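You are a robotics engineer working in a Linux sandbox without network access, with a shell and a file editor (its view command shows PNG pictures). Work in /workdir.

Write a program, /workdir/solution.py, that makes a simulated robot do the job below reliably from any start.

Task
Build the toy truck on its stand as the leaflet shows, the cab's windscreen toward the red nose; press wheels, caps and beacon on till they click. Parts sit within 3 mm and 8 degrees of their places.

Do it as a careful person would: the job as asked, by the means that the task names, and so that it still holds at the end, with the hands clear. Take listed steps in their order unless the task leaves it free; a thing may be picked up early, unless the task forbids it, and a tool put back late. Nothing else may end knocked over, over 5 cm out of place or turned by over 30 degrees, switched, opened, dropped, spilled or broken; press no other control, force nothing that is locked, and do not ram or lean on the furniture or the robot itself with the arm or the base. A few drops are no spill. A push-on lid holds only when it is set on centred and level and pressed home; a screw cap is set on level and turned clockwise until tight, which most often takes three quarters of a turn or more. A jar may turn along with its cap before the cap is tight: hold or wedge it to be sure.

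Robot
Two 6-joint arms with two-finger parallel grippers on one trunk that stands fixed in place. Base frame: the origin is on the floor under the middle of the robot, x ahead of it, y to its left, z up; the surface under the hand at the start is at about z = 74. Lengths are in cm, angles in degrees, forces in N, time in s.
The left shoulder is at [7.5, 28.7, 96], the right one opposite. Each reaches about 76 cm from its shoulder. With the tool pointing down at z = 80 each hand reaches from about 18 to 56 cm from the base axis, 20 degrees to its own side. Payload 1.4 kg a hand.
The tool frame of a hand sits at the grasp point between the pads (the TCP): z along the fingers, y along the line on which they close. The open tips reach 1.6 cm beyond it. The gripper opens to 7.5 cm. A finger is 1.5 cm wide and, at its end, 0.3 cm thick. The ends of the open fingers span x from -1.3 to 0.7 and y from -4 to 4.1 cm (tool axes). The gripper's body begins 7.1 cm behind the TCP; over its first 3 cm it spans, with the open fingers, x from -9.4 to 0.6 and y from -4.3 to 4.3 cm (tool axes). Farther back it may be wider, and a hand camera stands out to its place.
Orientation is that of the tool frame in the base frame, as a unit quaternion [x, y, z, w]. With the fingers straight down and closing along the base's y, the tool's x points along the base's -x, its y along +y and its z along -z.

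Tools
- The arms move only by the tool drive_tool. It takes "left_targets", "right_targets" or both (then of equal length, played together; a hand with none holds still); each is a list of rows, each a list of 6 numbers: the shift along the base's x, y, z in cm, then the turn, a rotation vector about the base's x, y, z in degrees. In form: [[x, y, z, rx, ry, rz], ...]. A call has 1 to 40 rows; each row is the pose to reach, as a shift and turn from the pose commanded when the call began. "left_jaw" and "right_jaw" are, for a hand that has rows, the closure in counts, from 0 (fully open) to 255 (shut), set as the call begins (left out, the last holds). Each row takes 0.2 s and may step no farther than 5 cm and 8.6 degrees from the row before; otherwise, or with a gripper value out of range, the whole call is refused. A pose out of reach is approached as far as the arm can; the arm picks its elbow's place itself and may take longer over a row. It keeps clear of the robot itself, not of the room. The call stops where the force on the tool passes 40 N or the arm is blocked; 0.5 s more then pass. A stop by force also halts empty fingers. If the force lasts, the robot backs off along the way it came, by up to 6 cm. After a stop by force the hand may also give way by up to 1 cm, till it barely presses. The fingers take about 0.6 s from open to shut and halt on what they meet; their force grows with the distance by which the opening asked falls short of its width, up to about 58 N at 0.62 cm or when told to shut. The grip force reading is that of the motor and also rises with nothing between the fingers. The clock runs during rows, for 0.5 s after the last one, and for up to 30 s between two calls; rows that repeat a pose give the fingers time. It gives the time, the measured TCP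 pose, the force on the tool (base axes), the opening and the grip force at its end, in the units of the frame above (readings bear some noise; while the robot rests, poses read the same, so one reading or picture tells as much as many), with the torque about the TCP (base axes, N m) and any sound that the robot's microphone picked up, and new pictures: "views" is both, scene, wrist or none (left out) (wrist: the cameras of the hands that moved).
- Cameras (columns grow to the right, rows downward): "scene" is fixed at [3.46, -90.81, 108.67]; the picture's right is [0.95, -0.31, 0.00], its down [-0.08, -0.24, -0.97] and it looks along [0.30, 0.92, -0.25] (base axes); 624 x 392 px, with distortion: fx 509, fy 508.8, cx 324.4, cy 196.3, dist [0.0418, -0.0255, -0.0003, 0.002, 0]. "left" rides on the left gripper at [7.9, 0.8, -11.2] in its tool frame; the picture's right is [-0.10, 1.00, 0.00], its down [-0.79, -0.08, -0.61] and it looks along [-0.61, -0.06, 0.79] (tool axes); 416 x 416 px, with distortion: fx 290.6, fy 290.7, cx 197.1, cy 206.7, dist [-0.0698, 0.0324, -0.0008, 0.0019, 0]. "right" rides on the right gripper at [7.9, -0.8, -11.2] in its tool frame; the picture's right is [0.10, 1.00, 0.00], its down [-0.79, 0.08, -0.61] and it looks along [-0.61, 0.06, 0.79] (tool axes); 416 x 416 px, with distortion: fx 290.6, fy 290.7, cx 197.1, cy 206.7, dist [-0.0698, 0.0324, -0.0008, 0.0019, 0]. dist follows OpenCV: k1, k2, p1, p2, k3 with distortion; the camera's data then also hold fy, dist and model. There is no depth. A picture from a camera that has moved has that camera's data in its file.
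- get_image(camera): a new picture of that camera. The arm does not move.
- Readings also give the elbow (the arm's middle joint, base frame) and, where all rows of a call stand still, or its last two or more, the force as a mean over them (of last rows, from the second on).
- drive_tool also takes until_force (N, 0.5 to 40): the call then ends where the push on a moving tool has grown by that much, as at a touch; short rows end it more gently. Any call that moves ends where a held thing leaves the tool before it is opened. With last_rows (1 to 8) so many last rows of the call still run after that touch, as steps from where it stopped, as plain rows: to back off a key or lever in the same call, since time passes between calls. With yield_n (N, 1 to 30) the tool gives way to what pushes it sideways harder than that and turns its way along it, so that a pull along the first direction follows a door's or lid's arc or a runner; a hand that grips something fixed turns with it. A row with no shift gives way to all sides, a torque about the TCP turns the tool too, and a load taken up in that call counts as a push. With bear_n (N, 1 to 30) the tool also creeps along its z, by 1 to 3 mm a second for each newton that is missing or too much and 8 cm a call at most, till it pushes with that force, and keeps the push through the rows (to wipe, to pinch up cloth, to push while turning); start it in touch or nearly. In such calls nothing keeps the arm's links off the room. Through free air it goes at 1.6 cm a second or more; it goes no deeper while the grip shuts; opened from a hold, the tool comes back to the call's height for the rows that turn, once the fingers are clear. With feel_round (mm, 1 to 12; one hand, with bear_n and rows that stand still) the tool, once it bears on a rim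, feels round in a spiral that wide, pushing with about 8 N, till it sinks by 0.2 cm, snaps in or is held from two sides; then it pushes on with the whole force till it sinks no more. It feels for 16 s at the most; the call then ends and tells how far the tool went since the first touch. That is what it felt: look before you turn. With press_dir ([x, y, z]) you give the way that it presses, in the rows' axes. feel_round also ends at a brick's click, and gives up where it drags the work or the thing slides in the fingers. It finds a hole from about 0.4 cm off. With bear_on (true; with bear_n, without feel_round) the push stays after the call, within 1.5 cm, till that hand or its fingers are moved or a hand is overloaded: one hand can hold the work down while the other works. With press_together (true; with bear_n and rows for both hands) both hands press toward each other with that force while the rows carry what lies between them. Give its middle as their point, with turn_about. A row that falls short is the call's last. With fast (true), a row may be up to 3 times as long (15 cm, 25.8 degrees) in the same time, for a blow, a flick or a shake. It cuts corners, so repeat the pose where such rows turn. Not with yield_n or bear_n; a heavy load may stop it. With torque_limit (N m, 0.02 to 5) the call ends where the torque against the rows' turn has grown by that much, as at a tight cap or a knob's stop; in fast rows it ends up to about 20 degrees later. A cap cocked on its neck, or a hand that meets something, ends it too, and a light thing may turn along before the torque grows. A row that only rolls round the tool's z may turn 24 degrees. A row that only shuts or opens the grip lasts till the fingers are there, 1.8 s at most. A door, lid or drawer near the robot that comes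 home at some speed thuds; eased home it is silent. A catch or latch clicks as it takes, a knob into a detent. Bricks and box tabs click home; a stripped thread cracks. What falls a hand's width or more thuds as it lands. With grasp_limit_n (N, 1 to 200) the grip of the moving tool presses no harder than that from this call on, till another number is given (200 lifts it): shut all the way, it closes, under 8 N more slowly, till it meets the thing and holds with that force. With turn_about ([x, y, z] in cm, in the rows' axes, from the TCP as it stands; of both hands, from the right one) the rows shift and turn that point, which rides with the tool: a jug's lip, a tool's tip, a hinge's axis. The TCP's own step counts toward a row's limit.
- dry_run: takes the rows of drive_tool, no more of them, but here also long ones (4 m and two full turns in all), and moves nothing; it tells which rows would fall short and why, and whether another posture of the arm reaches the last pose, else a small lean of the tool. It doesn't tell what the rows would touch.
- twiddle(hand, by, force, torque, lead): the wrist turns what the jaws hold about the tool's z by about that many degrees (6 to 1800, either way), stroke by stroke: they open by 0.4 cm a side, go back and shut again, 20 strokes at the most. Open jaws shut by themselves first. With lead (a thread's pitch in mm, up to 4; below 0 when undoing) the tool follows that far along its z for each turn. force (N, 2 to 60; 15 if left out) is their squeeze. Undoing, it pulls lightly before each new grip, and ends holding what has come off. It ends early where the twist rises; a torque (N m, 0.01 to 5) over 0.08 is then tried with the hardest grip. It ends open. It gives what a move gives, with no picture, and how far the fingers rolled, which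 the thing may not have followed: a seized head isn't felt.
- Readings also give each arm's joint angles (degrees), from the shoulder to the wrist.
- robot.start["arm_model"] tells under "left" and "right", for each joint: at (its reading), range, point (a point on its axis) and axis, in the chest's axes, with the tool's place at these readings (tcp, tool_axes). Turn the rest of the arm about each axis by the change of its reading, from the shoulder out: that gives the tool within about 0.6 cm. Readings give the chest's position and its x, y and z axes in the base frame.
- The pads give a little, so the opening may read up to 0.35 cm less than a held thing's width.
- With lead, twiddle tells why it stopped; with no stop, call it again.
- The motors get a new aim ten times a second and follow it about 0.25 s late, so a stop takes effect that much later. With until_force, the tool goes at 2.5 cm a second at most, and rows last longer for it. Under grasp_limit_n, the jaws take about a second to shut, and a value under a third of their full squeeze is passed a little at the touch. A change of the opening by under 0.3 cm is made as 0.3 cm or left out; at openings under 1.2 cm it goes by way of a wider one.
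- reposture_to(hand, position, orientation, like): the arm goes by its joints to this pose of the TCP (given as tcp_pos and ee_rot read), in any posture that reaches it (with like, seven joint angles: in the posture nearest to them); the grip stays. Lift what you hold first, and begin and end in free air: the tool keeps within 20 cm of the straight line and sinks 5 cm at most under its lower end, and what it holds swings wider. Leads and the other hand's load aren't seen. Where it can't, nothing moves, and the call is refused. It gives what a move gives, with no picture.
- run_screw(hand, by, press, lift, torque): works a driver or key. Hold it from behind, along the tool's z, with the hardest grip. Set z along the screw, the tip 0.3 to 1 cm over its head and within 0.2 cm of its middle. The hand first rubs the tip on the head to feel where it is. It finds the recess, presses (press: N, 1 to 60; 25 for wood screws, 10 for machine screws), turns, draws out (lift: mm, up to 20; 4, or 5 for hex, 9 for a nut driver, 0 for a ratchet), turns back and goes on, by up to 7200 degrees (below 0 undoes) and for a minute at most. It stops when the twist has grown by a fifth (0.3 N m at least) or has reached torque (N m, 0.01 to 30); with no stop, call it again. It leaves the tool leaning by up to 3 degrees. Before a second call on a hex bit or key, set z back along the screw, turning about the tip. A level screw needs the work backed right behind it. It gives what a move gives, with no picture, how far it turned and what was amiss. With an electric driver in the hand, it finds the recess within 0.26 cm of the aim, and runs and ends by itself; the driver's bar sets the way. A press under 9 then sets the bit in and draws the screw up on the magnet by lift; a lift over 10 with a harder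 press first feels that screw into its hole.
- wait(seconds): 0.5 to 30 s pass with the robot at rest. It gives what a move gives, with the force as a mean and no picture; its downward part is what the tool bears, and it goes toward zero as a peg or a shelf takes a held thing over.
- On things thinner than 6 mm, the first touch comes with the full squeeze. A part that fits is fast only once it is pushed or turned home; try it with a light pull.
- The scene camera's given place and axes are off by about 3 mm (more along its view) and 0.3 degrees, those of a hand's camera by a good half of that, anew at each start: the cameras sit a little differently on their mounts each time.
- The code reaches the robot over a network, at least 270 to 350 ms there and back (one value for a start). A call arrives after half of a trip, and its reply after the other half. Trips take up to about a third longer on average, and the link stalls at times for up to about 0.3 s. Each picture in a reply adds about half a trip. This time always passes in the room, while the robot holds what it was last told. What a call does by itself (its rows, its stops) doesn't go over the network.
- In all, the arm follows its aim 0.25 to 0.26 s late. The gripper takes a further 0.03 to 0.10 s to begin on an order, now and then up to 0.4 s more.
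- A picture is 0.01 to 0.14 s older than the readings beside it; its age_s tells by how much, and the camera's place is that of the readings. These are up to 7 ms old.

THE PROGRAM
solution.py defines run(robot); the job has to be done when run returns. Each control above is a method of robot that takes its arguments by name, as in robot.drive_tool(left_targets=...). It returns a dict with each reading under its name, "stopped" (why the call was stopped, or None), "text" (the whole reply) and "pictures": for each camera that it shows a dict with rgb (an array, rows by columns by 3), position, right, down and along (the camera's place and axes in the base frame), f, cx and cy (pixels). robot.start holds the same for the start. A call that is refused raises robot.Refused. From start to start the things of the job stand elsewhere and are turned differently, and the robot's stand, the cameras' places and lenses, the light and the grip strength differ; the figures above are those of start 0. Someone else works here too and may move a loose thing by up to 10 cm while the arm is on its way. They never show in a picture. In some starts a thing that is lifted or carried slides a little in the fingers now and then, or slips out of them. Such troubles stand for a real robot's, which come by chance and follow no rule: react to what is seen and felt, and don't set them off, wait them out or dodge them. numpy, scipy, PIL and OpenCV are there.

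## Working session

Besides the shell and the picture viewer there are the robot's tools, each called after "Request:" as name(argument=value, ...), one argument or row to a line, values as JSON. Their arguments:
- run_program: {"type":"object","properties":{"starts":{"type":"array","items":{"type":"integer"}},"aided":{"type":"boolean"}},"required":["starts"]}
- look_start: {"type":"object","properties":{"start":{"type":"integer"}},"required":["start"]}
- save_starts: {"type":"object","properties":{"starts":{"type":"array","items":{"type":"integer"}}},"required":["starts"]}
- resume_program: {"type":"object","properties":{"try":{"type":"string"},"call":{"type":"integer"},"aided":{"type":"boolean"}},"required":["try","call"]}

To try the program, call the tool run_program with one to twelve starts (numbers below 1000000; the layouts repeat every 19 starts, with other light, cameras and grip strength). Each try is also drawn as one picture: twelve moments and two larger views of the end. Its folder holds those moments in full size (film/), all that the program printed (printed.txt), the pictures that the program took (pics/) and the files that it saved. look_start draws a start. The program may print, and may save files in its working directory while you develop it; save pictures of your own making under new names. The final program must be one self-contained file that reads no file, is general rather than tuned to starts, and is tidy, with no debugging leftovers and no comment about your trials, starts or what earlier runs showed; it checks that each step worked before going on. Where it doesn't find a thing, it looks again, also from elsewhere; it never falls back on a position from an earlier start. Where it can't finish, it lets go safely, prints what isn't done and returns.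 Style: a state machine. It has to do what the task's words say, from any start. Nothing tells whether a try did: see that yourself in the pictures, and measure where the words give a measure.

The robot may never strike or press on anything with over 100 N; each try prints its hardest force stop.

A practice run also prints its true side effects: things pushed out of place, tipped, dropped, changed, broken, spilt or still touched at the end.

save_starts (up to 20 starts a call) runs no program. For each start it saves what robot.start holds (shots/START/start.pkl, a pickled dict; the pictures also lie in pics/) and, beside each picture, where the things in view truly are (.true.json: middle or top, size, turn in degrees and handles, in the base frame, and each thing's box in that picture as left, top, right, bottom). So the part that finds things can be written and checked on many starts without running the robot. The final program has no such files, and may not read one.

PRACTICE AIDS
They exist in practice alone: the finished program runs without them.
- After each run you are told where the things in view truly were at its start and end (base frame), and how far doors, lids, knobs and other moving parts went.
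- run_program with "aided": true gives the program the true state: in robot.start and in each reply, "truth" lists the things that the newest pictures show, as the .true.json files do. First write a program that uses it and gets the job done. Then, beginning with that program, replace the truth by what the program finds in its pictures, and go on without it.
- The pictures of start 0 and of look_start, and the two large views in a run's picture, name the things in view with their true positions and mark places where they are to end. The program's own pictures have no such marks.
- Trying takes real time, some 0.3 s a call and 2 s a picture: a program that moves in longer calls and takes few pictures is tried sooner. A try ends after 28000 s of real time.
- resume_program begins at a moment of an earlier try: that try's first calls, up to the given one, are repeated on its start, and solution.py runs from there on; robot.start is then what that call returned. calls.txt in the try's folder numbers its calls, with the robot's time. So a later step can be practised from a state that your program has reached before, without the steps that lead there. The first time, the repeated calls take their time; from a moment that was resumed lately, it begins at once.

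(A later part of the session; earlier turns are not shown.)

```bash
cd /workdir; cat src/j_plan.py; cat src/i_hand.py
```

```text
# ---------------------------------------------------------------- choosing grasps

class Grasps:
    """The ways to take one kind of part, as poses of the tool in the part's frame.

    A pinch is the axis that the fingers close on, the part's width along it, the middle and half size
    of the face or line that the fingers can touch, the spots on it to aim at, and a cost.
    """

    def __init__(self, kind, pinches):
        self.shape, self.fitting = kind.shape, {}
        rows = []
        for axis, width, middle, half, aims, cost in pinches:
            grid = np.stack(np.meshgrid(*(np.linspace(-h, h, 1 + int(12 * h)) for h in half)), axis=-1).reshape(-1, 3)
            for sense, angle in product((1,) if kind.spun and not axis[2] else (1, -1), np.arange(0, 360, 5) * DEG):
                rotation = axes_from(sense * axis, turn(axis, angle) @ np.roll(axis, 1))
                for aim, bite in product(aims, (-0.2, 0.1, 0.35, 0.65, 1.0, 1.5)):
                    offset = np.array([-0.04 - 0.15 * bite, 0, 1.6 - bite]) - aim @ rotation
                    x, _, z = (grid @ rotation + offset).T
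                    held = (x < 0.43) & (z < 1.45) & (x > -0.45 - 0.76 * (1.6 - z))
                    cover = np.hypot(np.ptp(x[held]), np.ptp(z[held])) if held.any() else 0
                    if cover > 0.4 and (bite > 0.3 or not kind.spun or abs(rotation[2, 2]) > 0.5):
                        rows.append((pose(middle - rotation @ offset, rotation), width,
                                     cost + 0.8 * ramp(cover, 1.3, 0.4) + 0.3 * ramp(bite, 1.0, -0.2)))
        self.frames, self.widths, self.costs = (np.array(column) for column in zip(*rows))

    def fits(self, index, side):
        """Whether the hand itself keeps clear of the part in this grasp."""
        if (index, side) not in self.fitting:
            points = apply(inverse(self.frames[index]), self.shape.cloud)
            hand = hand_shape(side, round(self.widths[index] + 0.4, 1))
            self.fitting[index, side] = hand.distance(points).min() > 0.1
        return self.fitting[index, side]


def sleeve_pinches(width, length, aims):
    """A sleeve is best taken by its side at these spots; where room is short, near an end or by both ends."""
    line, ends = (0, 0, length / 2), [sense * (length / 2 - short) * EZ for sense in (1, -1) for short in (0.35, 0.05)]
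    return [(EY, width, MIDDLE, line, aims, 0), (EY, width, MIDDLE, line, ends, 0.8),
            (EZ, length, MIDDLE, (0.35 * width, 0.35 * width, 0), [MIDDLE], 0.8)]


MIDDLE = np.zeros(3)
SIGHT = unit([-7.9, 0, 11.2])
PINCHES = {
    MOTOR: [(EX, 6.3, MIDDLE, (0, 0.9, 0.7), [MIDDLE], 0), (EZ, 1.86, 0.5 * EX, (0.9, 1.1, 0), [MIDDLE], 0),
            (EY, 2.2, 0.9 * EX, (1.4, 0, 0.9), [MIDDLE], 0)],
    WHEEL: [(EY, 4.2, MIDDLE, (0, 0, 0.6), [MIDDLE, 0.35 * EZ], 0)],
    SPACER: sleeve_pinches(1.3, 2.3, [0.45 * EZ, -0.45 * EZ]),
    CAP: sleeve_pinches(1.3, 1.4, [MIDDLE]),
    BEACON: sleeve_pinches(1.6, 1.5, [MIDDLE]),
    DECK: [(EY, 5.6, np.array([along, 0, -0.2]), (2, 0, 0.2), [MIDDLE], 0.15 * abs(along)) for along in (0, -4, 4)],
    BATTERY: [(EX, 4.6, MIDDLE, (0, 1.3, 0.8), [0.2 * EZ], 0), (EY, 2.6, MIDDLE, (2, 0, 0.8), [0.2 * EZ], 0)],
    CAB: [(EX, 4.0, MIDDLE, (0, 2, 1.8), [0.3 * EZ], 0), (EY, 4.6, MIDDLE, (1.8, 0, 1.8), [0.3 * EZ], 0)],
}


@lru_cache(maxsize=None)
def grasps_of(kind):
    return Grasps(kind, PINCHES[kind])


@lru_cache(maxsize=200)
def hand_points(side, opening):
    """A few points at the hand's extremes, and more that cover it."""
    shape = hand_shape(side, opening)
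    cloud = shape.cloud[shape.cloud[:, 2] > -14]
    cells = np.round(cloud / np.where(cloud[:, 2:] > -1.5, 0.45, 1.6))
    leans = np.array([[np.sin(angle), across, np.cos(angle)] for angle in (-1.1, -0.3, 0.3, 1.1) for across in (-0.2, 0.2)])
    extremes = shape.corners[np.unique((shape.corners @ leans.T).argmax(axis=0))]
    return extremes, cloud[np.unique(cells, axis=0, return_index=True)[1]]


def lookalikes(kind, frame, spins=24):
    """The poses in which a part takes up the same room; the first has a round part's y axis level."""
    if not kind.spun:
        return [frame @ pose(rotation=turn(EZ, angle * DEG)) for angle in range(0, 360, kind.period)]
    level = np.arctan2(frame[2, 1], frame[2, 0])
    flips = [np.eye(3), turn(EY, np.pi)] if kind.period == 180 else [np.eye(3)]
    return [frame @ pose(rotation=turn(EZ, level + 2 * np.pi * k / spins) @ flip) for flip in flips for k in range(spins)]


class Stand:
    """What each grasp costs one hand at each of some places of a part.

    A place has poses that are alike, and offsets along which the hand comes and goes. The costs
    are first guessed from the relief and put right, when one is wanted, by an exact check. The fingers
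    open by gape more than the part is wide, and may come nearer to other things than usual by brush.
    """

    def __init__(self, room, relief, kind, places, gape, usable, brush):
        self.room, self.grasps, self.gape, self.brush = room, grasps_of(kind), gape, brush
        self.offsets = [offsets for _, offsets in places]
        self.frames = np.array([frame for frames, _ in places for frame in frames])
        self.bounds = np.cumsum([0] + [len(frames) for frames, _ in places])
        self.costs = np.full((len(self.frames), len(self.grasps.frames)), np.inf, np.float32)
        self.checked = set()
        downward = self.frames[:, 2, :3] @ self.grasps.frames[:, :3, 2].T < -0.45
        for width in np.unique(self.grasps.widths):
            rows, columns = np.nonzero(downward & (self.grasps.widths == width) & usable)
            tools = self.frames[rows] @ self.grasps.frames[columns]
            extremes, cover = hand_points(room.side, self.opening(width))
            keep = self.clearance(relief, tools, extremes) > 0.1 - 6 * brush
            rows, columns, tools = rows[keep], columns[keep], tools[keep]
            free = joint_room(room.scene.belief.joints_for(room.hand, tools))
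            keep = free > 3 * DEG
            rows, columns, tools, free = rows[keep], columns[keep], tools[keep], free[keep]
            gaps = self.clearance(relief, tools, cover)
            self.costs[rows, columns] = (np.where(gaps > 0.1 - 6 * brush, 1.2 * ramp(gaps, 0.55, 0.1), np.inf)
                                         + ramp(free, 16 * DEG, 3 * DEG)
                                         + 1.5 * (1 + tools[:, 2, 2]) + 2 * np.abs(tools[:, 2, 1]) + self.grasps.costs[columns] / 2)
        self.best = np.minimum.reduceat(self.costs, self.bounds[:-1], axis=0)

    @staticmethod
    def clearance(relief, tools, points):
        return relief.above(points @ tools[:, :3, :3].transpose(0, 2, 1) + tools[:, None, :3, 3]).min(axis=1, initial=9)

    def opening(self, width):
        return round(min(width + self.gape, OPEN), 1)

    def row(self, place, grasp):
        return self.bounds[place] + self.costs[self.bounds[place]:self.bounds[place + 1], grasp].argmin()

    def frame(self, place, grasp):
        return self.frames[self.row(place, grasp)]

    def confirm(self, place, grasp):
        """Checks the best pose for this place and grasp, and tells whether its cost stands."""
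        row = self.row(place, grasp)
        if (row, grasp) in self.checked:
            return True
        self.checked.add((row, grasp))
        if not self.grasps.fits(grasp, self.room.side):
            self.costs[:, grasp] = self.best[:, grasp] = np.inf
            return False
        tool, gap, belief = self.frames[row] @ self.grasps.frames[grasp], np.inf, self.room.scene.belief
        slanted = [up * upward(tool) for up in (1.5, 3.5) if abs(tool[2, 1]) > 0.1]
        for offset in self.offsets[place] + slanted:
            solve = belief.joints_near if offset[2] > 2.4 else belief.joints_for
            joints = solve(self.room.hand, shifted(tool, offset))
            if joint_room(joints) < 2 * DEG or not self.room.arm_fits(joints):
                gap = -1
            if gap > -self.brush:
                opening = self.opening(self.grasps.widths[grasp])
                gap = min(gap, self.room.hand_gap(belief.tool_at(self.room.hand, joints), opening))
        extra = 0.6 * ramp(gap, 0.3, 0.05) + 3 * ramp(gap, 0.05, -0.1) if gap > 0.05 - self.brush else np.inf
        self.costs[row, grasp] += extra
        self.best[place, grasp] = self.costs[self.bounds[place]:self.bounds[place + 1], grasp].min()
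        return extra < 0.15


class Move:
    """One carry of a part by one hand: to a seat, or else to a rest on the mat."""

    def __init__(self, start, end, place, grasp, cost):
        self.hand, self.cost, self.place = start.room.hand, cost, place
        self.source, self.target = start.frame(0, grasp), end.frame(place, grasp)
        self.grasp, self.width = start.grasps.frames[grasp], start.grasps.widths[grasp]
        self.opening, self.seat, self.lean = start.opening(self.width), None, 0.0


class Planner:
    """Finds how to bring a part to one of its seats, by way of a rest on the mat if need be."""

    LIFT = [np.zeros(3), 1.5 * EZ, 3.5 * EZ]
    REGRASP = 1.5

    def __init__(self, scene, thing, seats, failures=0):
        self.scene, self.thing, self.kind = scene, thing, thing.kind
        self.rooms = [Room(scene, hand, [thing], alone=True) for hand in SIDES]
        self.relief = Relief(self.rooms[0])
        self.ends = [(seat, lean) for seat in seats for lean in seat.leans]
        self.goals = self.stands([(lookalikes(self.kind, seat.pose(seat.short, lean)), seat.way_in())
                                  for seat, lean in self.ends], 0.5)
        chance = np.random.default_rng(failures)
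        for goal in self.goals:
            rises = goal.frames[:, 2, :3] @ (goal.grasps.frames[:, :3, :3] @ -SIGHT).T
            goal.costs += 7 * ramp(np.arcsin(rises.clip(-1, 1)), 42 * DEG, 12 * DEG)
            goal.costs += np.repeat([abs(lean) / (5 * DEG) for _, lean in self.ends], np.diff(goal.bounds))[:, None]
            goal.costs += min(0.3 * failures, 1.5) * chance.random((len(goal.costs), 1), np.float32)
            goal.costs += min(0.3 * failures, 1.5) * chance.random(goal.costs.shape[1], np.float32)
            goal.best = np.minimum.reduceat(goal.costs, goal.bounds[:-1], axis=0)

    def stands(self, places, gape, usable=True, brush=0.0):
        return [Stand(room, self.relief, self.kind, places, gape, usable, brush) for room in self.rooms]

    def spots(self):
        """Free places on the mat, well apart from one another."""
        mat = self.scene.frame(self.scene.mat)
        x, y = np.meshgrid(np.arange(MAT_BOX[0] + 4, MAT_BOX[1] - 3.9, 1.5), np.arange(MAT_BOX[2] + 4, MAT_BOX[3] - 3.9, 1.5))
        points = apply(mat, np.c_[x.ravel(), y.ravel(), np.zeros(x.size)])
        taken = self.rooms[0].cloud[(self.rooms[0].cloud[:, 2] > MAT_LEVEL + 0.3) & (self.rooms[0].cloud[:, 2] < MAT_LEVEL + 12)]
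        covered = np.r_[taken, apply(mat, MAT_CELLS[self.scene.cover > 0.45])]
        free = np.minimum(*(cKDTree(some[:, :2]).query(points[:, :2])[0] + more for some, more in ((taken, 0), (covered, 0.7))))
        free[self.relief.above(points) < -0.3] = 0
        spots = []
        while len(spots) < 8 and free.max() > self.kind.shape.radius + 1:
            spots.append(points[free.argmax()])
            free[np.linalg.norm(points - spots[-1], axis=1) < 7] = 0
        return spots

    def rests(self):
        """Poses in which the part may be let go on the mat, each with the pose that it settles in."""
        result = []
        for spot in self.spots():
            for rest, height, yaws in self.kind.rests[:3]:
                leans = (0, -15, 15) if self.kind is MOTOR and abs(rest[2, 2]) < 0.5 else (0,)
                for yaw in yaws:
                    spins = 2 if len(yaws) > 1 else 24
                    settled = lookalikes(self.kind, pose(spot + height * EZ, turn(EZ, yaw) @ rest), spins)
                    for lean in leans:
                        rotation = turn(EZ, yaw) @ rest @ turn(EX, lean * DEG)
                        clear = 0.08 - (self.kind.shape.corners @ rotation[2]).min()
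                        result.append((lookalikes(self.kind, pose(spot + clear * EZ, rotation), spins), settled, abs(lean) / 50))
        return result

    @staticmethod
    def cheapest(starts, ends, onward=0.0, limit=400):
        """The best move from a start to an end that is clear of everything, or None."""
        for _ in range(limit):
            totals = np.array([start.best + end.best + np.reshape(onward, (-1, 1)) for start, end in zip(starts, ends)])
            arm, place, grasp = np.unravel_index(totals.argmin(), totals.shape)
            if not np.isfinite(totals[arm, place, grasp]):
                return None
            if starts[arm].confirm(0, grasp) and ends[arm].confirm(place, grasp):
                return Move(starts[arm], ends[arm], place, grasp, totals[arm, place, grasp])
        return None

    def plan(self):
        """The next move for the part, or None."""
        here = [(lookalikes(self.kind, self.scene.frame(self.thing)), self.LIFT)]
        for gape, depth, brush in ((1.2, 1, 0), (0.6, 1, 0), (0.8, 2, 0), (0.5, 1, 0.15), (0.5, 2, 0.15)):
            starts = self.stands(here, gape, brush=brush)
            direct = self.cheapest(starts, self.goals) if self.thing.ends_known or self.kind not in HOLLOW else None
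            if direct:
                direct.seat, direct.lean = self.ends[direct.place]
            moves = [direct] if direct and direct.cost < 3 else [direct, self.by_rests(starts, depth)]
            if any(moves):
                return min(filter(None, moves), key=lambda move: move.cost)
        return None

    def by_rests(self, starts, depth):
        """The first move of the best way to a seat over this many rests, or None."""
        rests = self.rests()
        takes = np.isfinite([start.best[0] for start in starts]).any(axis=0)
        gives = np.isfinite([goal.best.min(axis=0) for goal in self.goals]).any(axis=0)
        if not rests or not takes.any() or not gives.any():
            return None
        downs = self.stands([(frames, self.LIFT) for frames, _, _ in rests], 0.8, takes | (depth > 1))
        ups = self.stands([(frames, self.LIFT) for _, frames, _ in rests], 1.2, gives | (depth > 1))
        here = self.scene.frame(self.thing)[:3, 3]
        toll = self.REGRASP + np.array([cost + 0.01 * np.linalg.norm(frames[0][:3, 3] - here) for frames, _, cost in rests])
        for _ in range(300):
            ends, onward, stages = self.goals, np.zeros(len(self.ends)), []
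            for _ in range(depth):
                totals = np.array([up.best + (end.best + onward[:, None]).min(axis=0) for up, end in zip(ups, ends)])
                stages.append((ends, onward, totals))
                ends, onward = downs, toll + totals.min(axis=(0, 2))
            move = self.cheapest(starts, downs, onward)
            if move is None or self.goes_on(move.place, ups, stages):
< truncated lines 262-327 >
...e.chassis
    motors = [Seat(scene, MOTOR, stand, pose((4.15 * sx, 2.65 * sy, 1.1), axes_from(-sx * sy * EZ, sy * EY)))
              for sx, sy in CORNERS]
    wheels = [Seat(scene, WHEEL, motor, pose((AXLE_X, 0, 2.11))) for motor in motors]
    spacers = [Seat(scene, SPACER, stand, pose((POST_X * sx, POST_Y * sy, 1.15))) for sx, sy in CORNERS]
    deck = Seat(scene, DECK, stand, pose((0, 0, 2.7)))
    caps = [Seat(scene, CAP, stand, pose((POST_X * sx, POST_Y * sy, 3.4))) for sx, sy in CORNERS]
    battery = Seat(scene, BATTERY, deck, pose((-3.6, 0, 0.8)))
    cab = Seat(scene, CAB, deck, pose((4.6, 0, 1.8)))
    beacon = Seat(scene, BEACON, cab, pose((0, 0, 2.55)))
    return [motors, wheels, spacers, [deck], caps, [battery], [cab], [beacon]]


FINGERTIPS = np.array([-0.04, 0, 1.6])


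def squeezing_poses(seat):
    """Poses of the tool, with costs, from which its fingers press a wheel and its motor together."""
    motor = seat.scene.frame(seat.base.thing)
    for sense, lean, roll in product((1, -1), np.arange(-60, 61, 5) * DEG, np.arange(-16, 17, 2) * DEG):
        rotation = turn(motor[:3, 0], roll) @ axes_from(sense * motor[:3, 2], -EZ) @ turn(EY, lean)
        tips = apply(motor, (AXLE_X, 0, 1.1)) + (0.3 - 0.4 * abs(lean)) * rotation[:, 2]
        yield pose(tips - rotation @ FINGERTIPS, rotation), abs(lean) + abs(roll) / (5 * DEG)


def pressing_poses(seat):
    """Poses of the tool, with costs, in which its shut fingertips rest on top of a part."""
    top = apply(seat.pose(seat.short), (0, 0, seat.kind.shape.half[2]))
    for yaw, lean, roll in product(np.arange(0, 360, 15) * DEG, np.arange(-40, 41, 10) * DEG, np.arange(-30, 31, 10) * DEG):
        rotation = turn(EZ, yaw) @ turn(EX, roll) @ turn(EY, lean) @ DOWN
        corner = FINGERTIPS - np.array([0.6, 0.27, 0]) * np.clip(8 * rotation[2], -1, 1)
        yield pose(top - rotation @ corner, rotation), 0.5 * np.hypot(lean, roll) + 0.1 * np.hypot(*(rotation @ (WRIST_TO_TCP + 5 * EZ))[:2])


def best_pose(scene, poses, opening, without, working):
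    """The hand and the pose, out of these, that are clear of everything and cost least."""
    tools, costs = (np.array(column) for column in zip(*poses))
    ranked = []
    for hand in SIDES:
        room = Room(scene, hand, without, alone=True)
        free = np.minimum(*(joint_room(scene.belief.joints_for(hand, tools + pose(up * EZ) - np.eye(4))) for up in (0, 2)))
        totals = costs + ramp(free, 16 * DEG, 0) + 0.3 * (hand != working)
        ranked += [(totals[index], room, tools[index]) for index in np.flatnonzero(free > 1.5 * DEG)]
    best = np.inf, None, None
    for total, room, tool in sorted(ranked, key=lambda item: item[0]):
        if total < best[0] and room.arm_fits(scene.belief.joints_for(room.hand, tool)):
            gap = min(room.hand_gap(shifted(tool, up * way), opening) for up in (0, 1.5, 3) for way in (EZ, upward(tool)))
            if gap > 0.03 and total + ramp(gap, 0.4, 0) < best[0]:
                best = total + ramp(gap, 0.4, 0), room.hand, tool
    if not best[1]:
        raise Setback('no room to press the part home')
    return best[1:]

# ---------------------------------------------------------------- moving a hand

class Setback(Exception):
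    """A step did not work; the job looks again and tries anew."""


def steps_between(start, end, shift, angle):
    """Even steps from one pose to another, none longer than this."""
    change = twist_between(start, end)
    count = int(np.ceil(max(np.linalg.norm(change[:3]) / shift, np.linalg.norm(change[3:]) / angle, 1e-6)))
    return [twisted(start, change * (k + 1) / count) for k in range(count)]


def upward(tool):
    """The way up in the plane of the fingers, along which they pass clear of what lies between them."""
    return unit(EZ - tool[2, 1] * tool[:3, 1])


class Hand:
    """Moves one arm by the corrected kinematics, and takes its pictures into the scene."""

    LAG = np.r_[[0.35] * 3, [1.2 * DEG] * 3]
    FRICTION = np.array([0.04, 0.3, 0.28, 0.28, 0.1, 0.15]) * DEG
    STIFFNESS = np.array([7, 7.5, 6, 0.25, 0.22, 0.18]) / DEG

    def __init__(self, robot, scene, name):
        self.robot, self.scene, self.name, self.side = robot, scene, name, SIDES[name]
        self.command = read_pose(robot.start, name)
        self.reading, self.view = robot.start, None
        self.load, self.lead, self.clicks = None, np.zeros(6), 0

    def __repr__(self):
        return self.name

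    @property
    def joints(self):
        return self.scene.belief.joints[self.name]

    @property
    def tool(self):
        return self.scene.frame(self.name)

    @property
    def opening(self):
        return self.scene.openings[self.name]

    @property
    def grip(self):
        """The held thing's pose in the tool frame."""
        return self.scene.belief.values[self.load]

    def joints_for(self, tools):
        return self.scene.belief.joints_for(self.name, tools)

    def play(self, aims, look=False, opening=None, rest=1, touching=False, **options):
        """Plays poses of the tool, as the motors read them, as rows. Tells whether all were reached."""
        aims = [step for start, end in zip([self.command, *aims], aims) for step in steps_between(start, end, 4.6, 8 * DEG)]
        while True:
            rows = []
            while aims and len(rows) < 36 - rest and (not rows or np.linalg.norm(rows[-1][3:]) < 150):
                aim = aims.pop(0)
                rows.append(twist_between(self.command, aim) / [1, 1, 1, DEG, DEG, DEG])
            rows = [row.round(3).tolist() for row in rows + rows[-1:] * (0 if aims else rest)]
            arguments = {self.name + '_targets': rows, 'views': 'wrist' if look and not aims else 'none', **options}
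            if opening is not None:
                arguments[self.name + '_jaw'] = int(np.clip(round(255 * (1 - opening / 7.6)), 0, 255))
            try:
                self.take(self.robot.drive_tool(**arguments))
            except self.robot.Refused as refusal:
                raise Setback('a move was refused (%s)' % refusal) from refusal
            reached = not self.reading['stopped'] and 'out of reach' not in self.reading['text']
            read = read_pose(self.reading, self.name)
            lag = twist_between(read, aim) * reached
            self.command = twisted(read, lag if touching else np.clip(lag, -self.LAG, self.LAG))
            if not reached or not aims:
                return reached

    def drive(self, path, *arguments, **options):
        """Goes along a path of joint readings."""
        return self.play(arm_chain(self.side, np.array(path))[2], *arguments, **options)

    def take_slack(self, direction):
        """Sets the lead that the joints need against their friction while the tool goes this way."""
        tool = self.tool
        change = self.joints_for(tool) - self.joints_for(shifted(tool, -0.7 * direction))
        self.lead = np.clip(np.nan_to_num(change) / 2, -self.FRICTION, self.FRICTION)

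    def approach(self, tool, direction, run=0.7, sway=0.0, **options):
        """Comes to a pose with a run-up, so that friction holds each joint back as it did the last time."""
        run_up = sway * unit(np.cross(tool[:3, 3] - SHOULDER * [1, self.side, 1], EZ)) - run * direction
        while run > 0.1 and joint_room(self.joints_for(shifted(tool, run_up))) < 0:
            run, run_up = 0.7 * run, 0.7 * run_up
        path = self.reachable([shifted(tool, share * run_up) for share in (0.6, 0.3, 0)])
        path = np.concatenate([self.line(shifted(tool, run_up)), path])
        if not self.drive(path + self.lead, touching=True, **options):
            raise Setback('the %s hand was held up' % self.name)
        self.lead = np.clip(self.lead + 0.8 * (path[-1] - self.joints), -2 * DEG, 2 * DEG)

    def advance(self, tool, step=0.3, **options):
        """Goes on in the way of the last approach; what it meets is pushed only by the give of the joints."""
        return self.drive(self.line(tool, step) + self.lead, touching=True, **options)

    def give(self, joints, point, force):
        """How far the joints give when the hand pushes with this force (N) at a point in the tool frame."""
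        points, axes, tool = arm_chain(self.side, joints)
        return np.cross(axes, apply(tool, point) - points) @ force / 100 / self.STIFFNESS

    def push(self, tool, point, force):
        """Holds a pose while the force builds up, and then lets the force go again."""
        joints = self.reachable([tool])[0]
        shares = np.r_[np.linspace(0, 1, 9), 1, 1, np.linspace(1, 0, 6)][:, None]
        self.drive(joints + self.lead + shares * self.give(joints, point, force), touching=True)

    def take(self, reading):
        self.reading = reading
        self.clicks += any(sound in str(reading.get('heard')) for sound in ('snap', 'click'))
        self.scene.read(reading)
        if self.name in reading['pictures']:
            self.view = self.scene.observe(self.name, reading['pictures'][self.name])

    def look(self):
        self.view = self.scene.observe(self.name, self.robot.get_image(camera=self.name)['pictures'][self.name])
        return self.view

    def sees(self, thing):
        """Whether the last picture showed the thing where it is believed to be."""
        return thing in self.view.fits and self.view.fits[thing].taken

    def jaws(self, opening, look=False):
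        self.play([self.command], look, opening, rest=2, touching=True)

    def shut(self, force=200):
        """Shuts the fingers, with no more than this force (N) till they are next shut."""
        self.play([self.command], opening=0, rest=2, touching=True, grasp_limit_n=force)

    def park(self):
        if np.abs(self.joints - REST_JOINTS).max() > 3 * DEG:
            self.travel(REST_JOINTS)

    def set_down(self):
        """Lowers the held thing onto what lies under it, and lets go."""
        height = Relief(self.room()).above(apply(self.scene.frame(self.load), self.load.shape.cloud)).min()
        self.advance(shifted(self.tool, -height * EZ), 0.7)
        self.scene.belief.hand_over(self.load, None)
        self.load = None
        self.jaws(min(self.opening + 0.8, OPEN))
        self.rise()

    def room(self, without=()):
        return Room(self.scene, self.name, without)

    def route(self, joints, opening=None, room=None):
        load = (self.load.shape, self.grip) if self.load else None
        return (room or self.room()).route(self.joints, joints, max(self.opening, opening or 0), load)

    def hover(self, tool, **options):
        """Goes to, or nearly to, a pose in free air."""
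        joints = self.scene.belief.joints_near(self.name, tool)
        if joint_room(joints) < -2 * DEG:
            raise Setback('the %s hand cannot reach that far' % self.name)
        self.travel(joints, **options)

    def travel(self, joints, look=False, opening=None, path=None):
        """Goes to these joint readings by a clear way."""
        path = self.route(joints, opening) if path is None else path
        if path is None:
            raise Setback('no clear way for the %s hand' % self.name)
        path = np.r_[[self.joints], path]
        if not self.drive(path[1:], look, opening, rest=2 if look else 0):
            if 'left the tool' in str(self.reading['stopped']):
                self.jaws(0)
                raise Setback('the %s slipped out of the fingers' % self.load)
            passed = np.linalg.norm(path - self.joints, axis=1).argmin()
            self.drive(path[max(passed - 1, 0)::-1][:4])
            raise Setback('the %s hand was held up on its way' % self.name)

    def reachable(self, tools):
        path = self.joints_for(np.array(tools))
        if joint_room(path).min() < -2 * DEG:
            raise Setback('the %s hand cannot reach that far' % self.name)
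        return path

    def line(self, tool, step=1.5):
        """Joint readings along the straight way to a tool pose, as far as it is within reach."""
        tools = steps_between(self.tool, tool, step, 5 * DEG)
        path = self.joints_for(np.array(tools))
        return np.r_[[self.joints], path[joint_room(path) > -2 * DEG]][-len(tools):]

    def rise(self, height=3.5, **options):
        """Lifts the hand, as far as it reaches: straight up with a load, else along the fingers."""
        way = EZ if self.load else upward(self.tool)
        tools = [shifted(self.tool, up * way) for up in np.arange(0.35, height + 0.1, 0.7)]
        path = np.r_[self.joints_for(np.array(tools[:2])), [self.scene.belief.joints_near(self.name, tool) for tool in tools[2:]]]
        return self.drive([self.joints, *path[joint_room(path) > -2 * DEG]], **options)

    def viewpoints(self, target, distance, steepness=None, azimuth=None, aside=21 * DEG):
        """Joint readings from which the camera sees a point from about this distance, the best first.

        The sight is wished to fall this steeply and to run along this azimuth.
        """
        mount = self.scene.belief.values[self.name, 'camera']
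        sight = np.array([-np.sin(aside), 0, np.cos(aside)])
        yaws, tilts, rolls = (grid.ravel() * DEG for grid in np.meshgrid(np.arange(-180, 180, 15), np.arange(-40, 51, 10),
                                                                        (-25, 0, 25)))
        rotations = axis_turns(2, yaws) @ axis_turns(0, rolls) @ axis_turns(1, -tilts) @ DOWN
        sights = rotations @ sight
        tools = np.tile(np.eye(4), (len(rotations), 1, 1))
        tools[:, :3, :3], tools[:, :3, 3] = rotations, target - distance * sights - rotations @ mount[:3, 3]
        joints = self.joints_for(tools)
        costs = 0.25 * np.linalg.norm(joints - self.joints, axis=1) + 0.3 * np.abs(rolls)
        if steepness is not None:
            costs += 2 * np.abs(np.arcsin(-sights[:, 2]) - steepness)
        if azimuth is not None:
            costs += np.abs((np.arctan2(sights[:, 1], sights[:, 0]) - azimuth + np.pi) % (2 * np.pi) - np.pi)
        fine = joint_room(joints) > 4 * DEG
        return [(joints[index], tools[index]) for index in np.argsort(costs) if fine[index]]

    def look_at(self, target, distance, steepness=None, azimuth=None, margin=1.4):
        """Takes the camera to a place from which it sees a point, and gives the view, or None."""
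        room, tried = self.room(), 0
        load = (self.load.shape, self.grip) if self.load else None
        for reach in (distance, distance + 4, distance + 9):
            for joints, tool in self.viewpoints(target, reach, steepness, azimuth):
                if room.in_view(tool, target) and room.arm_fits(joints) and room.hand_gap(tool, self.opening, load) > margin:
                    path, tried = self.route(joints, room=room), tried + 1
                    if path is not None:
                        self.travel(joints, look=True, path=path)
                        return self.view
                    if tried > 5:
                        return None
        return None
```

```bash
cd /workdir; sed -n 262,330p src/j_plan.py; cat nn.sh; cat tab.py | head -40
```

```text
                return move
        return None

    @staticmethod
    def goes_on(place, ups, stages):
        """Checks the best moves that would follow from a rest."""
        for ends, onward, totals in reversed(stages):
            arm, grasp = np.unravel_index(totals[:, place].argmin(), totals[:, place].shape)
            source, place = place, (ends[arm].best[:, grasp] + onward).argmin()
            if not (ends[arm].confirm(place, grasp) and ups[arm].confirm(source, grasp)):
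                return False
        return True


class Seat:
    """The place of a part on the thing in another seat. The part goes in along -z of its base.

    These are distances from home: it meets the mouth at stroke, is pushed toward each of the stages, and rests
    at short when it is let go.
    """

    WAYS = {CHASSIS: (0, (), 0), MOTOR: (0.6, (0.12, -0.08), 0), WHEEL: (0.92, (0.35, -0.15), 0.2),
            SPACER: (3.5, (3.0, 2.55), 2.7), DECK: (1.2, (0.6, 0.15), 0.15), CAP: (0.8, (0.25, 0.08), 0.2),
            BATTERY: (0.5, (0.0,), 0), CAB: (0.5, (0.0,), 0), BEACON: (0.8, (0.25, 0.08), 0.2)}

    def __init__(self, scene, kind, base, frame):
        self.scene, self.kind, self.base, self.frame = scene, kind, base, frame
        self.stroke, self.stages, self.short = self.WAYS[kind]
        self.push_fit, self.lift = kind in HOLLOW, 2.6 if kind is WHEEL else 1.5
        self.leans = np.array([0, -5, 5, -9, 9, -13, 13] if kind is MOTOR else [0]) * DEG
        self.thing, self.done, self.clicked, self.presses = None, False, False, 0

    @property
    def inward(self):
        return -self.scene.frame(self.base.thing)[:3, 2]

    def pose(self, short=0.0, lean=0.0):
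        """The part's pose this far short of home; a motor may lean in its cradle, on one long edge."""
        frame = self.scene.frame(self.base.thing) @ self.frame @ pose(rotation=turn(EX, lean))
        return shifted(frame, -(short + 0.85 * abs(lean)) * self.inward)

    def way_in(self):
        mouth = -(self.stroke - self.short + 1.0) * self.inward
        return [np.zeros(3), mouth, mouth + self.lift * EZ]

    def left(self, frame):
        """How far a part at this pose is short of home."""
        return (self.pose()[:3, 3] - frame[:3, 3]) @ self.inward

    def holds(self, frame):
        """Whether a part at this pose is in the seat, if not yet pressed home."""
        home = self.pose()
        aside = np.linalg.norm(np.cross(frame[:3, 3] - home[:3, 3], self.inward))
        if self.kind.spun:
            tilt = np.arcsin(min(np.linalg.norm(np.cross(frame[:3, 2], home[:3, 2])), 1))
        else:
            tilt = min(np.linalg.norm(twist_between(alike, home)[3:]) for alike in lookalikes(self.kind, frame))
        loose = self.push_fit and not self.clicked
        return (aside < (0.4 if loose else 0.27) and self.left(frame) < (0.65 if loose else 0.22)
                and tilt < (15 if loose else 9 if self.kind.spun else 5) * DEG)


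def leaflet_steps(scene):
    """The seats on the truck, step by step as the leaflet has them."""
    stand = Seat(scene, CHASSIS, None, None)
    stand.thing = scene.chassis
    motors = [Seat(scene, MOTOR, stand, pose((4.15 * sx, 2.65 * sy, 1.1), axes_from(-sx * sy * EZ, sy * EY)))
              for sx, sy in CORNERS]
    wheels = [Seat(scene, WHEEL, motor, pose((AXLE_X, 0, 2.11))) for motor in motors]
#!/bin/bash
# nn.sh run from to [width]
awk -v a=$2 -v b=$3 '{ if (match($0,/[#@][0-9]+/)) n=substr($0,RSTART+1,RLENGTH-1)+0; if (n>=a && n<=b) print }' runs/$1/notes.txt | grep -vE '^(choose|release|plan|recover|bring|insert|check|pick) @' | grep -vE "${5:-^  #[0-9]+ [lr] }" | sed -E 's/ +/ /g; s/\[ /[/g; s/ \]/]/g' | cut -c1-${4:-170}
import sys,re,glob
import numpy as np
def nums(s): return [float(x) for x in re.findall(r'-?\d+\.?\d*',s)]
kinds=sys.argv[1].split(',')
for d in sorted(sum([glob.glob('runs/'+p+'*') for p in sys.argv[2:]],[])):
    cur=None; rows=[]
    for l in open(d+'/notes.txt'):
        if l.startswith('  move'):
            w=l.split(); v=re.findall(r'\[(.*?)\]',l); cur=dict(k=w[1],h=w[2][0],w=w[4],z=nums(v[1]),z0=nums(v[0]),to=nums(v[3]),seat='seat' in l,p=[],ev=[],n=None,last=None); rows.append(cur)
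        elif cur is None: continue
        elif l.startswith('pick') : cur['n']=int(nums(l)[0])
        elif l.startswith('  I mouth'): cur['p'].append([nums(re.findall(r'\[(.*?)\]',l)[0]),None])
        elif l.startswith('  I   adv') and cur['p'] and cur['p'][-1][1] is None: cur['p'][-1][1]=nums(re.findall(r'\[(.*?)\]',l)[0])
        elif 'SETBACK' in l: cur['ev'].append(' '.join(l.split()[1:3])+' '+' '.join(l.split()[-3:]))
        elif 'snap' in l: cur['ev'].append('snap')
        elif l.startswith('  I sits'): cur['ev'].append('sits%.2f/%s'%(nums(re.findall(r'\[(.*?)\]',l)[0])[2],re.sub(r'\s+',',',l.split('ang')[1].split('F')[0].strip()) if cur['k'] in('wheel','spacer','cap','beacon') else ''))
    for r in rows:
        if (r['k'] in kinds or kinds==['all']) and (r['seat'] or r['ev']):
            f=lambda v:'%.2f,%.2f'%tuple(v[:2]); p=r['p']
            print(d[5:8]+'_'+d.split('start')[1],'@%s'%r['n'],r['k'][:3],r['h'],r['w'],'z%.1f,%.1f'%tuple(r['z'][:2]),'to%.0f,%.0f'%tuple(r['to'][:2]) if r['seat'] else 'rest','pecks',len(p),' '.join('%s>%s|%.2f'%(f(a),f(b),b[2]) for a,b in (p[:1]+p[1:][-1:]) if b),'; '.join(r['ev'][:4]))
```

```bash
cd /workdir; cat src/c_parts.py
```

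```text
# ---------------------------------------------------------------- the kit

TABLE_LEVEL, MAT_LEVEL, CHASSIS_LEVEL = 74.0, 75.1, 77.1
CORNERS = [(1, 1), (1, -1), (-1, 1), (-1, -1)]
POST_X, POST_Y, POST_HEIGHT = 8.4, 1.9, 3.5
AXLE_X = 2.06
MAT_BOX = (-33.85, 33.85, -19.45, 10.45)
ALONG_X = pose(rotation=axes_from(EZ, EX))
ALONG_Y = pose(rotation=axes_from(EX, EY))


def face(position, normal):
    """A frame on an upright face: x runs level along it, y up and z out."""
    return pose(position, axes_from(EZ, normal))


def chassis_shape():
    """x points to the nose, and the origin is on the plate's top."""
    solids = [box(-9.3, 9.3, -3.9, 3.9, -0.4, 0, 'wood')]
    for sx, sy in CORNERS:
        solids += fence(sx * 0.7, sx * 7.6, sy * 1.4, sy * 3.9, 0.2, 0.6, 'wood')
        solids.append(cylinder(0.24, 0, POST_HEIGHT, 'wood', sx * POST_X, sy * POST_Y, count=12))
    marks = [patch(rectangle(7.7, 9.3, *across), 0, 'red', 'any') for across in ((-3.9, -2.7), (-1.1, 1.1), (2.7, 3.9))]
    return Shape(solids, marks, step=0.25)


def stand_shape():
    """The rail and the blocks between which the chassis lies loose, in its frame."""
    floor = MAT_LEVEL - CHASSIS_LEVEL
    solids = [box(-10.2, 10.2, -2.15, 2.15, floor, -0.4, 'wood')]
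    for side in (1, -1):
        solids += [box(-1.6, 1.6, side * 4.0, side * 4.8, floor, 0, 'wood'),
                   box(side * 9.4, side * 10.2, -1.2, 1.2, -0.4, 0, 'wood')]
    return Shape(solids, step=0.25)


def mat_shape():
    """The mat, in the axes of the chassis that stands on it, with the origin on its top."""
    return Shape([], [patch(rectangle(*MAT_BOX), 0, 'mat', 'any')], step=1.0,
                 plain=[box(*MAT_BOX, TABLE_LEVEL - MAT_LEVEL, -0.02, 'wood')])


class Grid:
    """The lines that are printed on the mat, as stretches from one crossing to the next."""

    def __init__(self):
        across = [(x, y - 4.5, 0, 0, 1, 0) for x in range(-32, 33, 2) for y in range(-12, 13, 2)]
        along = [(x, y - 4.5, 0, 1, 0, 0) for x in range(-31, 32, 2) for y in range(-13, 14, 2)]
        self.points, self.tangents = np.hsplit(np.array(across + along, float), 2)
        self.spots = self.points[:, None] + np.linspace(-0.8, 0.8, 17)[:, None] * self.tangents[:, None]


def leaflet_shape():
    """The leaflet on its easel, in the chassis's axes, with the origin at the middle of its foot."""
    lean = pose(rotation=turn(EX, 60 * DEG))
    outline = rectangle(-22, 22, 0, 30.5)
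    return Shape([], [patch(outline, 0, 'white', 'any', lean)], step=1.0,
                 plain=[Solid(outline, -3, -0.02, 'white', frame=lean)])


def motor_shape():
    """x points to the gearbox end and z along the axle."""
    can = circle(1.0, count=28)
    can[:, 1] = can[:, 1].clip(-0.75, 0.75)
    can = can[np.sort(ConvexHull(can).vertices)]
    solids = [box(-0.54, 3.14, -1.08, 1.08, -0.93, 0.93, 'yellow'),
              Solid(can, -2.66, -0.54, 'grey', smooth=True, frame=ALONG_X),
              Solid(can, -3.13, -2.66, 'black', smooth=True, frame=ALONG_X),
              cylinder(0.44, 0.93, 1.33, 'any', AXLE_X, count=12),
              cylinder(0.26, 1.33, 2.23, 'any', AXLE_X, count=12)]
    return Shape(solids, step=0.15)


def wheel_shape():
    """z points out of the closed face."""
    hole = patch(circle(0.28, count=16), 0, 'any', 'red', pose((0, 0, -0.78), turn(EX, np.pi)))
    return Shape([cylinder(2.08, -0.54, 0.54, 'black', count=48), cylinder(2.02, 0.54, 0.78, 'red', count=48),
                  cylinder(2.02, -0.78, -0.54, 'red', count=48)], [hole], creases=False)


def sleeve_shape(colour, radius, length, hole, top=None):
    """A spacer or, with a bevelled top of some colour, a cap or beacon: the hole is at the end toward -z."""
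    below = pose((0, 0, -length / 2), turn(EX, np.pi))
    marks = [patch(circle(hole, count=12), 0, 'any', colour, below)]
    if not top:
        marks.append(patch(circle(hole, count=12), length / 2, 'any', colour))
        return Shape([cylinder(radius, -length / 2, length / 2, colour)], marks, step=0.12)
    marks.append(patch(circle(radius - 0.02), length / 2 - 0.06, top, 'any'))
    return Shape([cylinder(radius, -length / 2, length / 2 - 0.08, colour)], marks, step=0.12,
                 plain=[cylinder(radius - 0.14, length / 2 - 0.08, length / 2, top)])


def cab_shape():
    """x points out of the windscreen, and the origin is in the middle of the box."""
    marks = [patch(rectangle(-1.87, 1.87, 0.1, 1.45), 0, 'any', 'orange', face((2.0, 0, 0), EX))]
    for side in (1, -1):
        marks.append(patch(rectangle(-side * 0.12, -side * 1.54, 0.2, 1.4), 0, 'any', 'orange',
                           face((0, side * 2.3, 0), side * EY)))
    return Shape([box(-2.0, 2.0, -2.3, 2.3, -1.8, 1.8, 'orange'), cylinder(0.24, 1.8, 2.6, 'any', count=12)], marks)


def battery_shape():
    return Shape([box(low, high, -1.3, 1.3, -0.8, 0.8, colour)
                  for low, high, colour in ((-2.3, -0.73, 'black'), (-0.73, 0.73, 'white'), (0.73, 2.3, 'black'))])


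def deck_shape():
    """x points to the cab's frame, and the origin is on the plate's top."""
    solids = ([box(-9.3, 9.3, -2.8, 2.8, -0.4, 0, 'white')] + fence(2.3, 6.9, -2.6, 2.6, 0.2, 0.5, 'orange')
              + fence(-6.2, -1.0, -1.6, 1.6, 0.2, 0.5, 'wood'))
    marks = [patch(circle(0.28, sx * POST_X, sy * POST_Y, 12), 0, 'any', 'white') for sx, sy in CORNERS]
    return Shape(solids, marks, step=0.25)


class Kind:
    """A sort of part: its shape, the colour it is found by, the ways it can rest on a level and the grip (N) it bears."""

    def __init__(self, name, count, shape, colour, rests, sizes=None, anchor=(0, 0, 0), spun=False, period=360, grip=200):
        self.name, self.count, self.shape, self.colour, self.grip = name, count, shape, colour, grip
        self.colours = {solid.colours[0] for solid in shape.solids} - {'any'}
        self.sizes, self.anchor, self.spun, self.period = sizes, np.array(anchor, float), spun, period
        self.rests = []
        for rotation in rests:
            upright = spun and abs(rotation[2, 2]) > 0.99
            yaws = [0.0] if upright else np.arange(0, period, 20) * DEG
            self.rests.append((rotation, -(shape.corners @ rotation[2]).min(), yaws))

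    def __repr__(self):
        return self.name

    def apart(self, frame, other):
        """How far two poses are from taking up the same room."""
        if self.spun:
            return (np.linalg.norm(frame[:3, 3] - other[:3, 3])
                    + self.shape.radius * np.linalg.norm(np.cross(frame[:3, 2], other[:3, 2])))
        twists = [twist_between(frame @ flat_pose(0, 0, 0, angle * DEG), other) for angle in range(0, 360, self.period)]
        return min(np.linalg.norm(twist[:3]) + self.shape.radius * np.linalg.norm(twist[3:]) / 2 for twist in twists)


def rolled(*degrees):
    return [turn(EX, angle * DEG) for angle in degrees]


def pitched(*degrees):
    return [turn(EY, angle * DEG) for angle in degrees]


GRID = Grid()
CHASSIS = Kind('chassis', 1, chassis_shape(), 'wood', [])
STAND = Kind('stand', 1, stand_shape(), 'wood', [])
MAT = Kind('mat', 1, mat_shape(), 'mat', [])
LEAFLET = Kind('leaflet', 1, leaflet_shape(), 'white', [])
DECK = Kind('deck', 1, deck_shape(), 'orange', rolled(0), (1.5, 16), anchor=(4.6, 0, 0.3))
MOTOR = Kind('motor', 4, motor_shape(), 'yellow', rolled(0, 90, -90, 140, -140) + pitched(90, -90), (2, 22), anchor=(1.3, 0, 0))
WHEEL = Kind('wheel', 4, wheel_shape(), 'red', rolled(0, 90), (2, 26), spun=True)
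SPACER = Kind('spacer', 4, sleeve_shape('blue', 0.64, 2.28, 0.27), 'blue', rolled(0, 90), (0.6, 6), spun=True, period=180)
CAP = Kind('cap', 4, sleeve_shape('grey', 0.64, 1.4, 0.25, 'white'), 'bright', rolled(0, 90), (0.5, 4.5), spun=True)
BEACON = Kind('beacon', 1, sleeve_shape('green', 0.79, 1.5, 0.25, 'green'), 'green', rolled(0, 90), (0.8, 7), spun=True)
CAB = Kind('cab', 1, cab_shape(), 'orange', rolled(0, 90, -90) + pitched(90, -90), (7, 45), grip=7)
BATTERY = Kind('battery', 1, battery_shape(), 'bright', rolled(0, 90), (1.5, 9), period=180)
LOOSE_KINDS = [DECK, MOTOR, WHEEL, CAB, SPACER, BEACON, CAP, BATTERY]
HOLLOW, SLEEVES = [WHEEL, CAP, BEACON], [SPACER, CAP, BEACON]

# ---------------------------------------------------------------- the robot's own parts

PLATFORM = Shape([], plain=[box(-30, 16.8, -45, 45, 79, 86.3, 'black'), box(-12, 8, -9, 9, 79, 170, 'black')])
FINGER_OUTLINES = [([(0.56, 1.6), (-0.64, 1.6), (-2.78, -1.2), (0.6, -1.2)], 0.27, 0.75),
                   ([(0.6, -1.2), (-2.9, -1.2), (-6.2, -4.0), (0.6, -4.0)], 0.75, 1.75),
                   ([(0.6, -4.0), (-6.2, -4.0), (-9.4, -5.1), (-9.4, -7.1), (0.6, -7.1)], 2.4, 2.4)]


def finger_solids(side, opening):
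    """The sections of one finger in the tool frame, from its tip back."""
    frame = pose((0, side * (opening / 2 + 0.03), 0), np.column_stack([EX, -side * EZ, side * EY]))
    solids = []
    for outline, thin, thick in FINGER_OUTLINES:
        outline = np.array(outline)[::-side]
        heights = np.interp(outline[:, 1], [outline[:, 1].min(), outline[:, 1].max()], [thick, thin])
        solids.append(Solid(outline * [1, -side], 0, heights, 'black', frame=frame))
    return solids


@lru_cache(maxsize=200)
def finger_shape(opening):
    """Both fingers and the gripper's body, as the hand's own camera sees them."""
    left, right = finger_solids(1, opening), finger_solids(-1, opening)
    return Shape([left[0], right[0]], plain=left[1:] + right[1:] + [box(-9.4, 0.8, -6.4, 6.4, -10, -5.6, 'black')],
                 creases=False)


@lru_cache(maxsize=200)
def hand_shape(side, opening):
    """The room that a hand takes up, with its wrist and camera, and with some to spare far from the tips."""
    camera = pose((7.9, 0.78 * side, -11.3), axes_from([-0.79, -0.08 * side, -0.61], [-0.61, -0.06 * side, 0.79]))
    reach = opening / 2 + 2.7
    body = [box(-9.7, 0.8, -reach, reach, -7.1, -4.9, 'black'), box(-9.4, 0.8, -5.0, 5.0, -8.6, -7.1, 'black'),
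            box(-9.0, -1.0, -3.4, 3.4, -11.4, -8.6, 'black'), cylinder(3.2, -19.5, -11.4, 'black', -4.4, count=8),
            box(-2.0, 8.0, -1.2, 1.2, -13.0, -11.4, 'black'), box(-1.3, 1.3, -1.3, 1.3, -2.5, 0.3, 'black', frame=camera)]
    return Shape(finger_solids(1, opening) + finger_solids(-1, opening) + body, step=0.45)
```

```bash
cd /workdir; grep -n "move cab\|SETBACK" runs/020_start4/notes.txt | cut -c1-200; python3 tab.py cab,battery,beacon 020
```

```text
341:  SETBACK @245 insert: the wheel does not line up with its place
522:  SETBACK @365 insert: the spacer does not line up with its place
550:  SETBACK @386 insert: the spacer does not line up with its place
709:  SETBACK @489 press: the cap did not click
717:  SETBACK @491 check: the cap does not sit in its place
939:  move cab right w 4.0 cost 0.0 z [ 0.01 -0.01 -1.  ] [-0.01 -0.   -1.  ] from [ 50.1 -24.6  76.9] to [ 43.1 -13.2  81.6] seat
020_0 @539 bat r 2.6 z0.0,0.2 to43,-0 pecks 6 -0.05,0.02>-0.12,0.03|0.66 -0.08,-0.03>-0.08,-0.01|0.65 @582 insert: not go in
020_0 @591 bat r 4.6 z0.1,-0.0 to42,-3 pecks 6 0.04,-0.05>-0.03,-0.04|0.60 -0.07,-0.00>-0.10,-0.01|0.63 @624 insert: not go in
020_0 @633 bat r 4.6 z0.1,-0.0 to42,-3 pecks 6 -0.06,0.01>-0.06,-0.09|0.69 -0.14,-0.04>-0.16,-0.05|0.65 @678 insert: not go in
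020_0 @687 bat r 4.6 z0.1,-0.0 to42,-3 pecks 0  @693 pick: of the fingers
020_0 @698 bat r 4.6 z0.1,-0.0 to42,-3 pecks 0  @706 bring: of the fingers
020_0 @711 bat r 2.6 z0.1,-0.0 to42,-3 pecks 6 0.02,0.09>0.02,0.10|0.66 -0.10,0.03>-0.09,0.03|0.65 @752 insert: not go in
020_0 @761 bat r 2.6 z0.1,-0.0 to42,-3 pecks 6 -0.02,0.02>0.03,0.01|0.65 -0.07,-0.03>-0.04,-0.05|0.67 @799 insert: not go in
020_0 @808 bat r 2.6 z0.1,-0.0 to42,-3 pecks 6 -0.03,-0.02>0.02,-0.03|0.63 -0.14,-0.00>-0.13,-0.02|0.67 @846 insert: not go in
020_0 @854 bat r 2.6 z0.1,0.0 to42,-3 pecks 6 0.02,0.02>0.03,0.06|0.65 -0.04,0.01>-0.00,0.03|0.65 @888 insert: not go in
020_0 @896 bat r 2.6 z0.1,-0.0 to42,-3 pecks 0  
020_11 @466 bat l 2.6 z0.0,-0.3 to53,10 pecks 1 -0.02,0.07>0.04,0.04|0.10 sits-0.01/
020_11 @496 cab l 4.6 z0.0,-0.3 to53,2 pecks 1 0.06,0.04>0.01,-0.04|0.10 sits-0.02/
020_11 @513 bea r 1.6 z0.5,-0.3 to53,2 pecks 1 0.01,0.01>0.05,0.05|0.17 snap; snap; sits-0.00/0.2
020_12 @474 bat r 4.6 z0.2,0.0 to48,0 pecks 1 0.02,-0.01>0.04,0.02|0.04 sits0.01/
020_12 @486 cab r 4.6 z-0.0,0.1 to48,-8 pecks 1 0.02,0.04>-0.03,0.05|0.13 sits-0.03/
020_12 @499 bea r 1.6 z-0.0,0.1 to48,-8 pecks 1 0.06,-0.01>-0.01,0.05|0.42 snap; snap; sits0.01/0.4
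020_13 @486 bat l 2.6 z-0.0,0.1 to48,10 pecks 1 -0.05,0.00>-0.04,0.04|0.12 sits-0.02/
020_13 @502 cab r 4.0 z0.3,0.0 to48,2 pecks 1 0.02,0.05>0.06,0.01|-0.03 sits-0.02/
020_13 @516 bea r 1.6 z0.2,-0.1 to48,2 pecks 1 0.03,0.02>0.03,-0.05|0.18 snap; snap; sits-0.00/0.5
020_14 @590 bat r 4.6 z0.1,0.0 to48,-5 pecks 1 -0.02,-0.03>0.02,-0.01|0.04 sits-0.01/
020_14 @603 cab r 4.0 z-0.0,-0.0 to48,-13 pecks 1 0.03,-0.03>0.04,-0.03|0.26 @616 check: in its place
020_14 @617 cab r 4.0 z0.1,0.0 to48,-13 pecks 1 0.05,-0.01>-0.03,0.06|0.14 sits-0.02/
020_14 @631 bea r 1.6 z-0.0,-0.0 to48,-13 pecks 1 -0.02,-0.03>-0.02,-0.02|0.19 snap; snap; sits0.01/0.5
020_3 @418 bat r 4.6 z0.1,-0.0 to38,6 pecks 1 -0.01,-0.03>-0.01,-0.02|0.05 sits-0.01/
020_3 @431 cab r 4.6 z-0.0,-0.0 to38,-3 pecks 1 0.00,-0.04>-0.07,0.00|-0.02 sits-0.00/
020_3 @446 bea r 1.6 z0.0,0.0 to38,-3 pecks 1 0.01,0.01>0.01,0.03|0.21 snap; snap; sits0.02/0.2
020_4 @614 bat r 2.6 z-0.0,-0.1 to43,-5 pecks 1 0.02,-0.04>0.03,-0.05|0.03 sits-0.01/
020_4 @628 cab r 4.0 z-0.0,-0.0 to43,-13 pecks 1 -0.00,-0.02>-0.03,-0.04|0.07 sits-0.03/
020_4 @642 bea r 1.6 z0.0,-0.0 to43,-13 pecks 1 -0.01,0.00>-0.07,-0.00|0.36 snap; snap; sits0.01/0.2
020_5 @517 bat l 2.6 z0.0,-0.5 to53,5 pecks 1 -0.04,0.02>-0.03,0.01|0.02 sits0.00/
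020_5 @534 cab r 4.0 z0.3,0.0 to53,-3 pecks 1 -0.07,-0.02>0.04,0.05|0.04 sits-0.03/
020_5 @550 bea r 1.6 z0.3,-0.3 to53,-3 pecks 1 0.01,-0.00>-0.05,-0.08|0.39 sits0.20/0.4; snap; sits0.02/0.4
```

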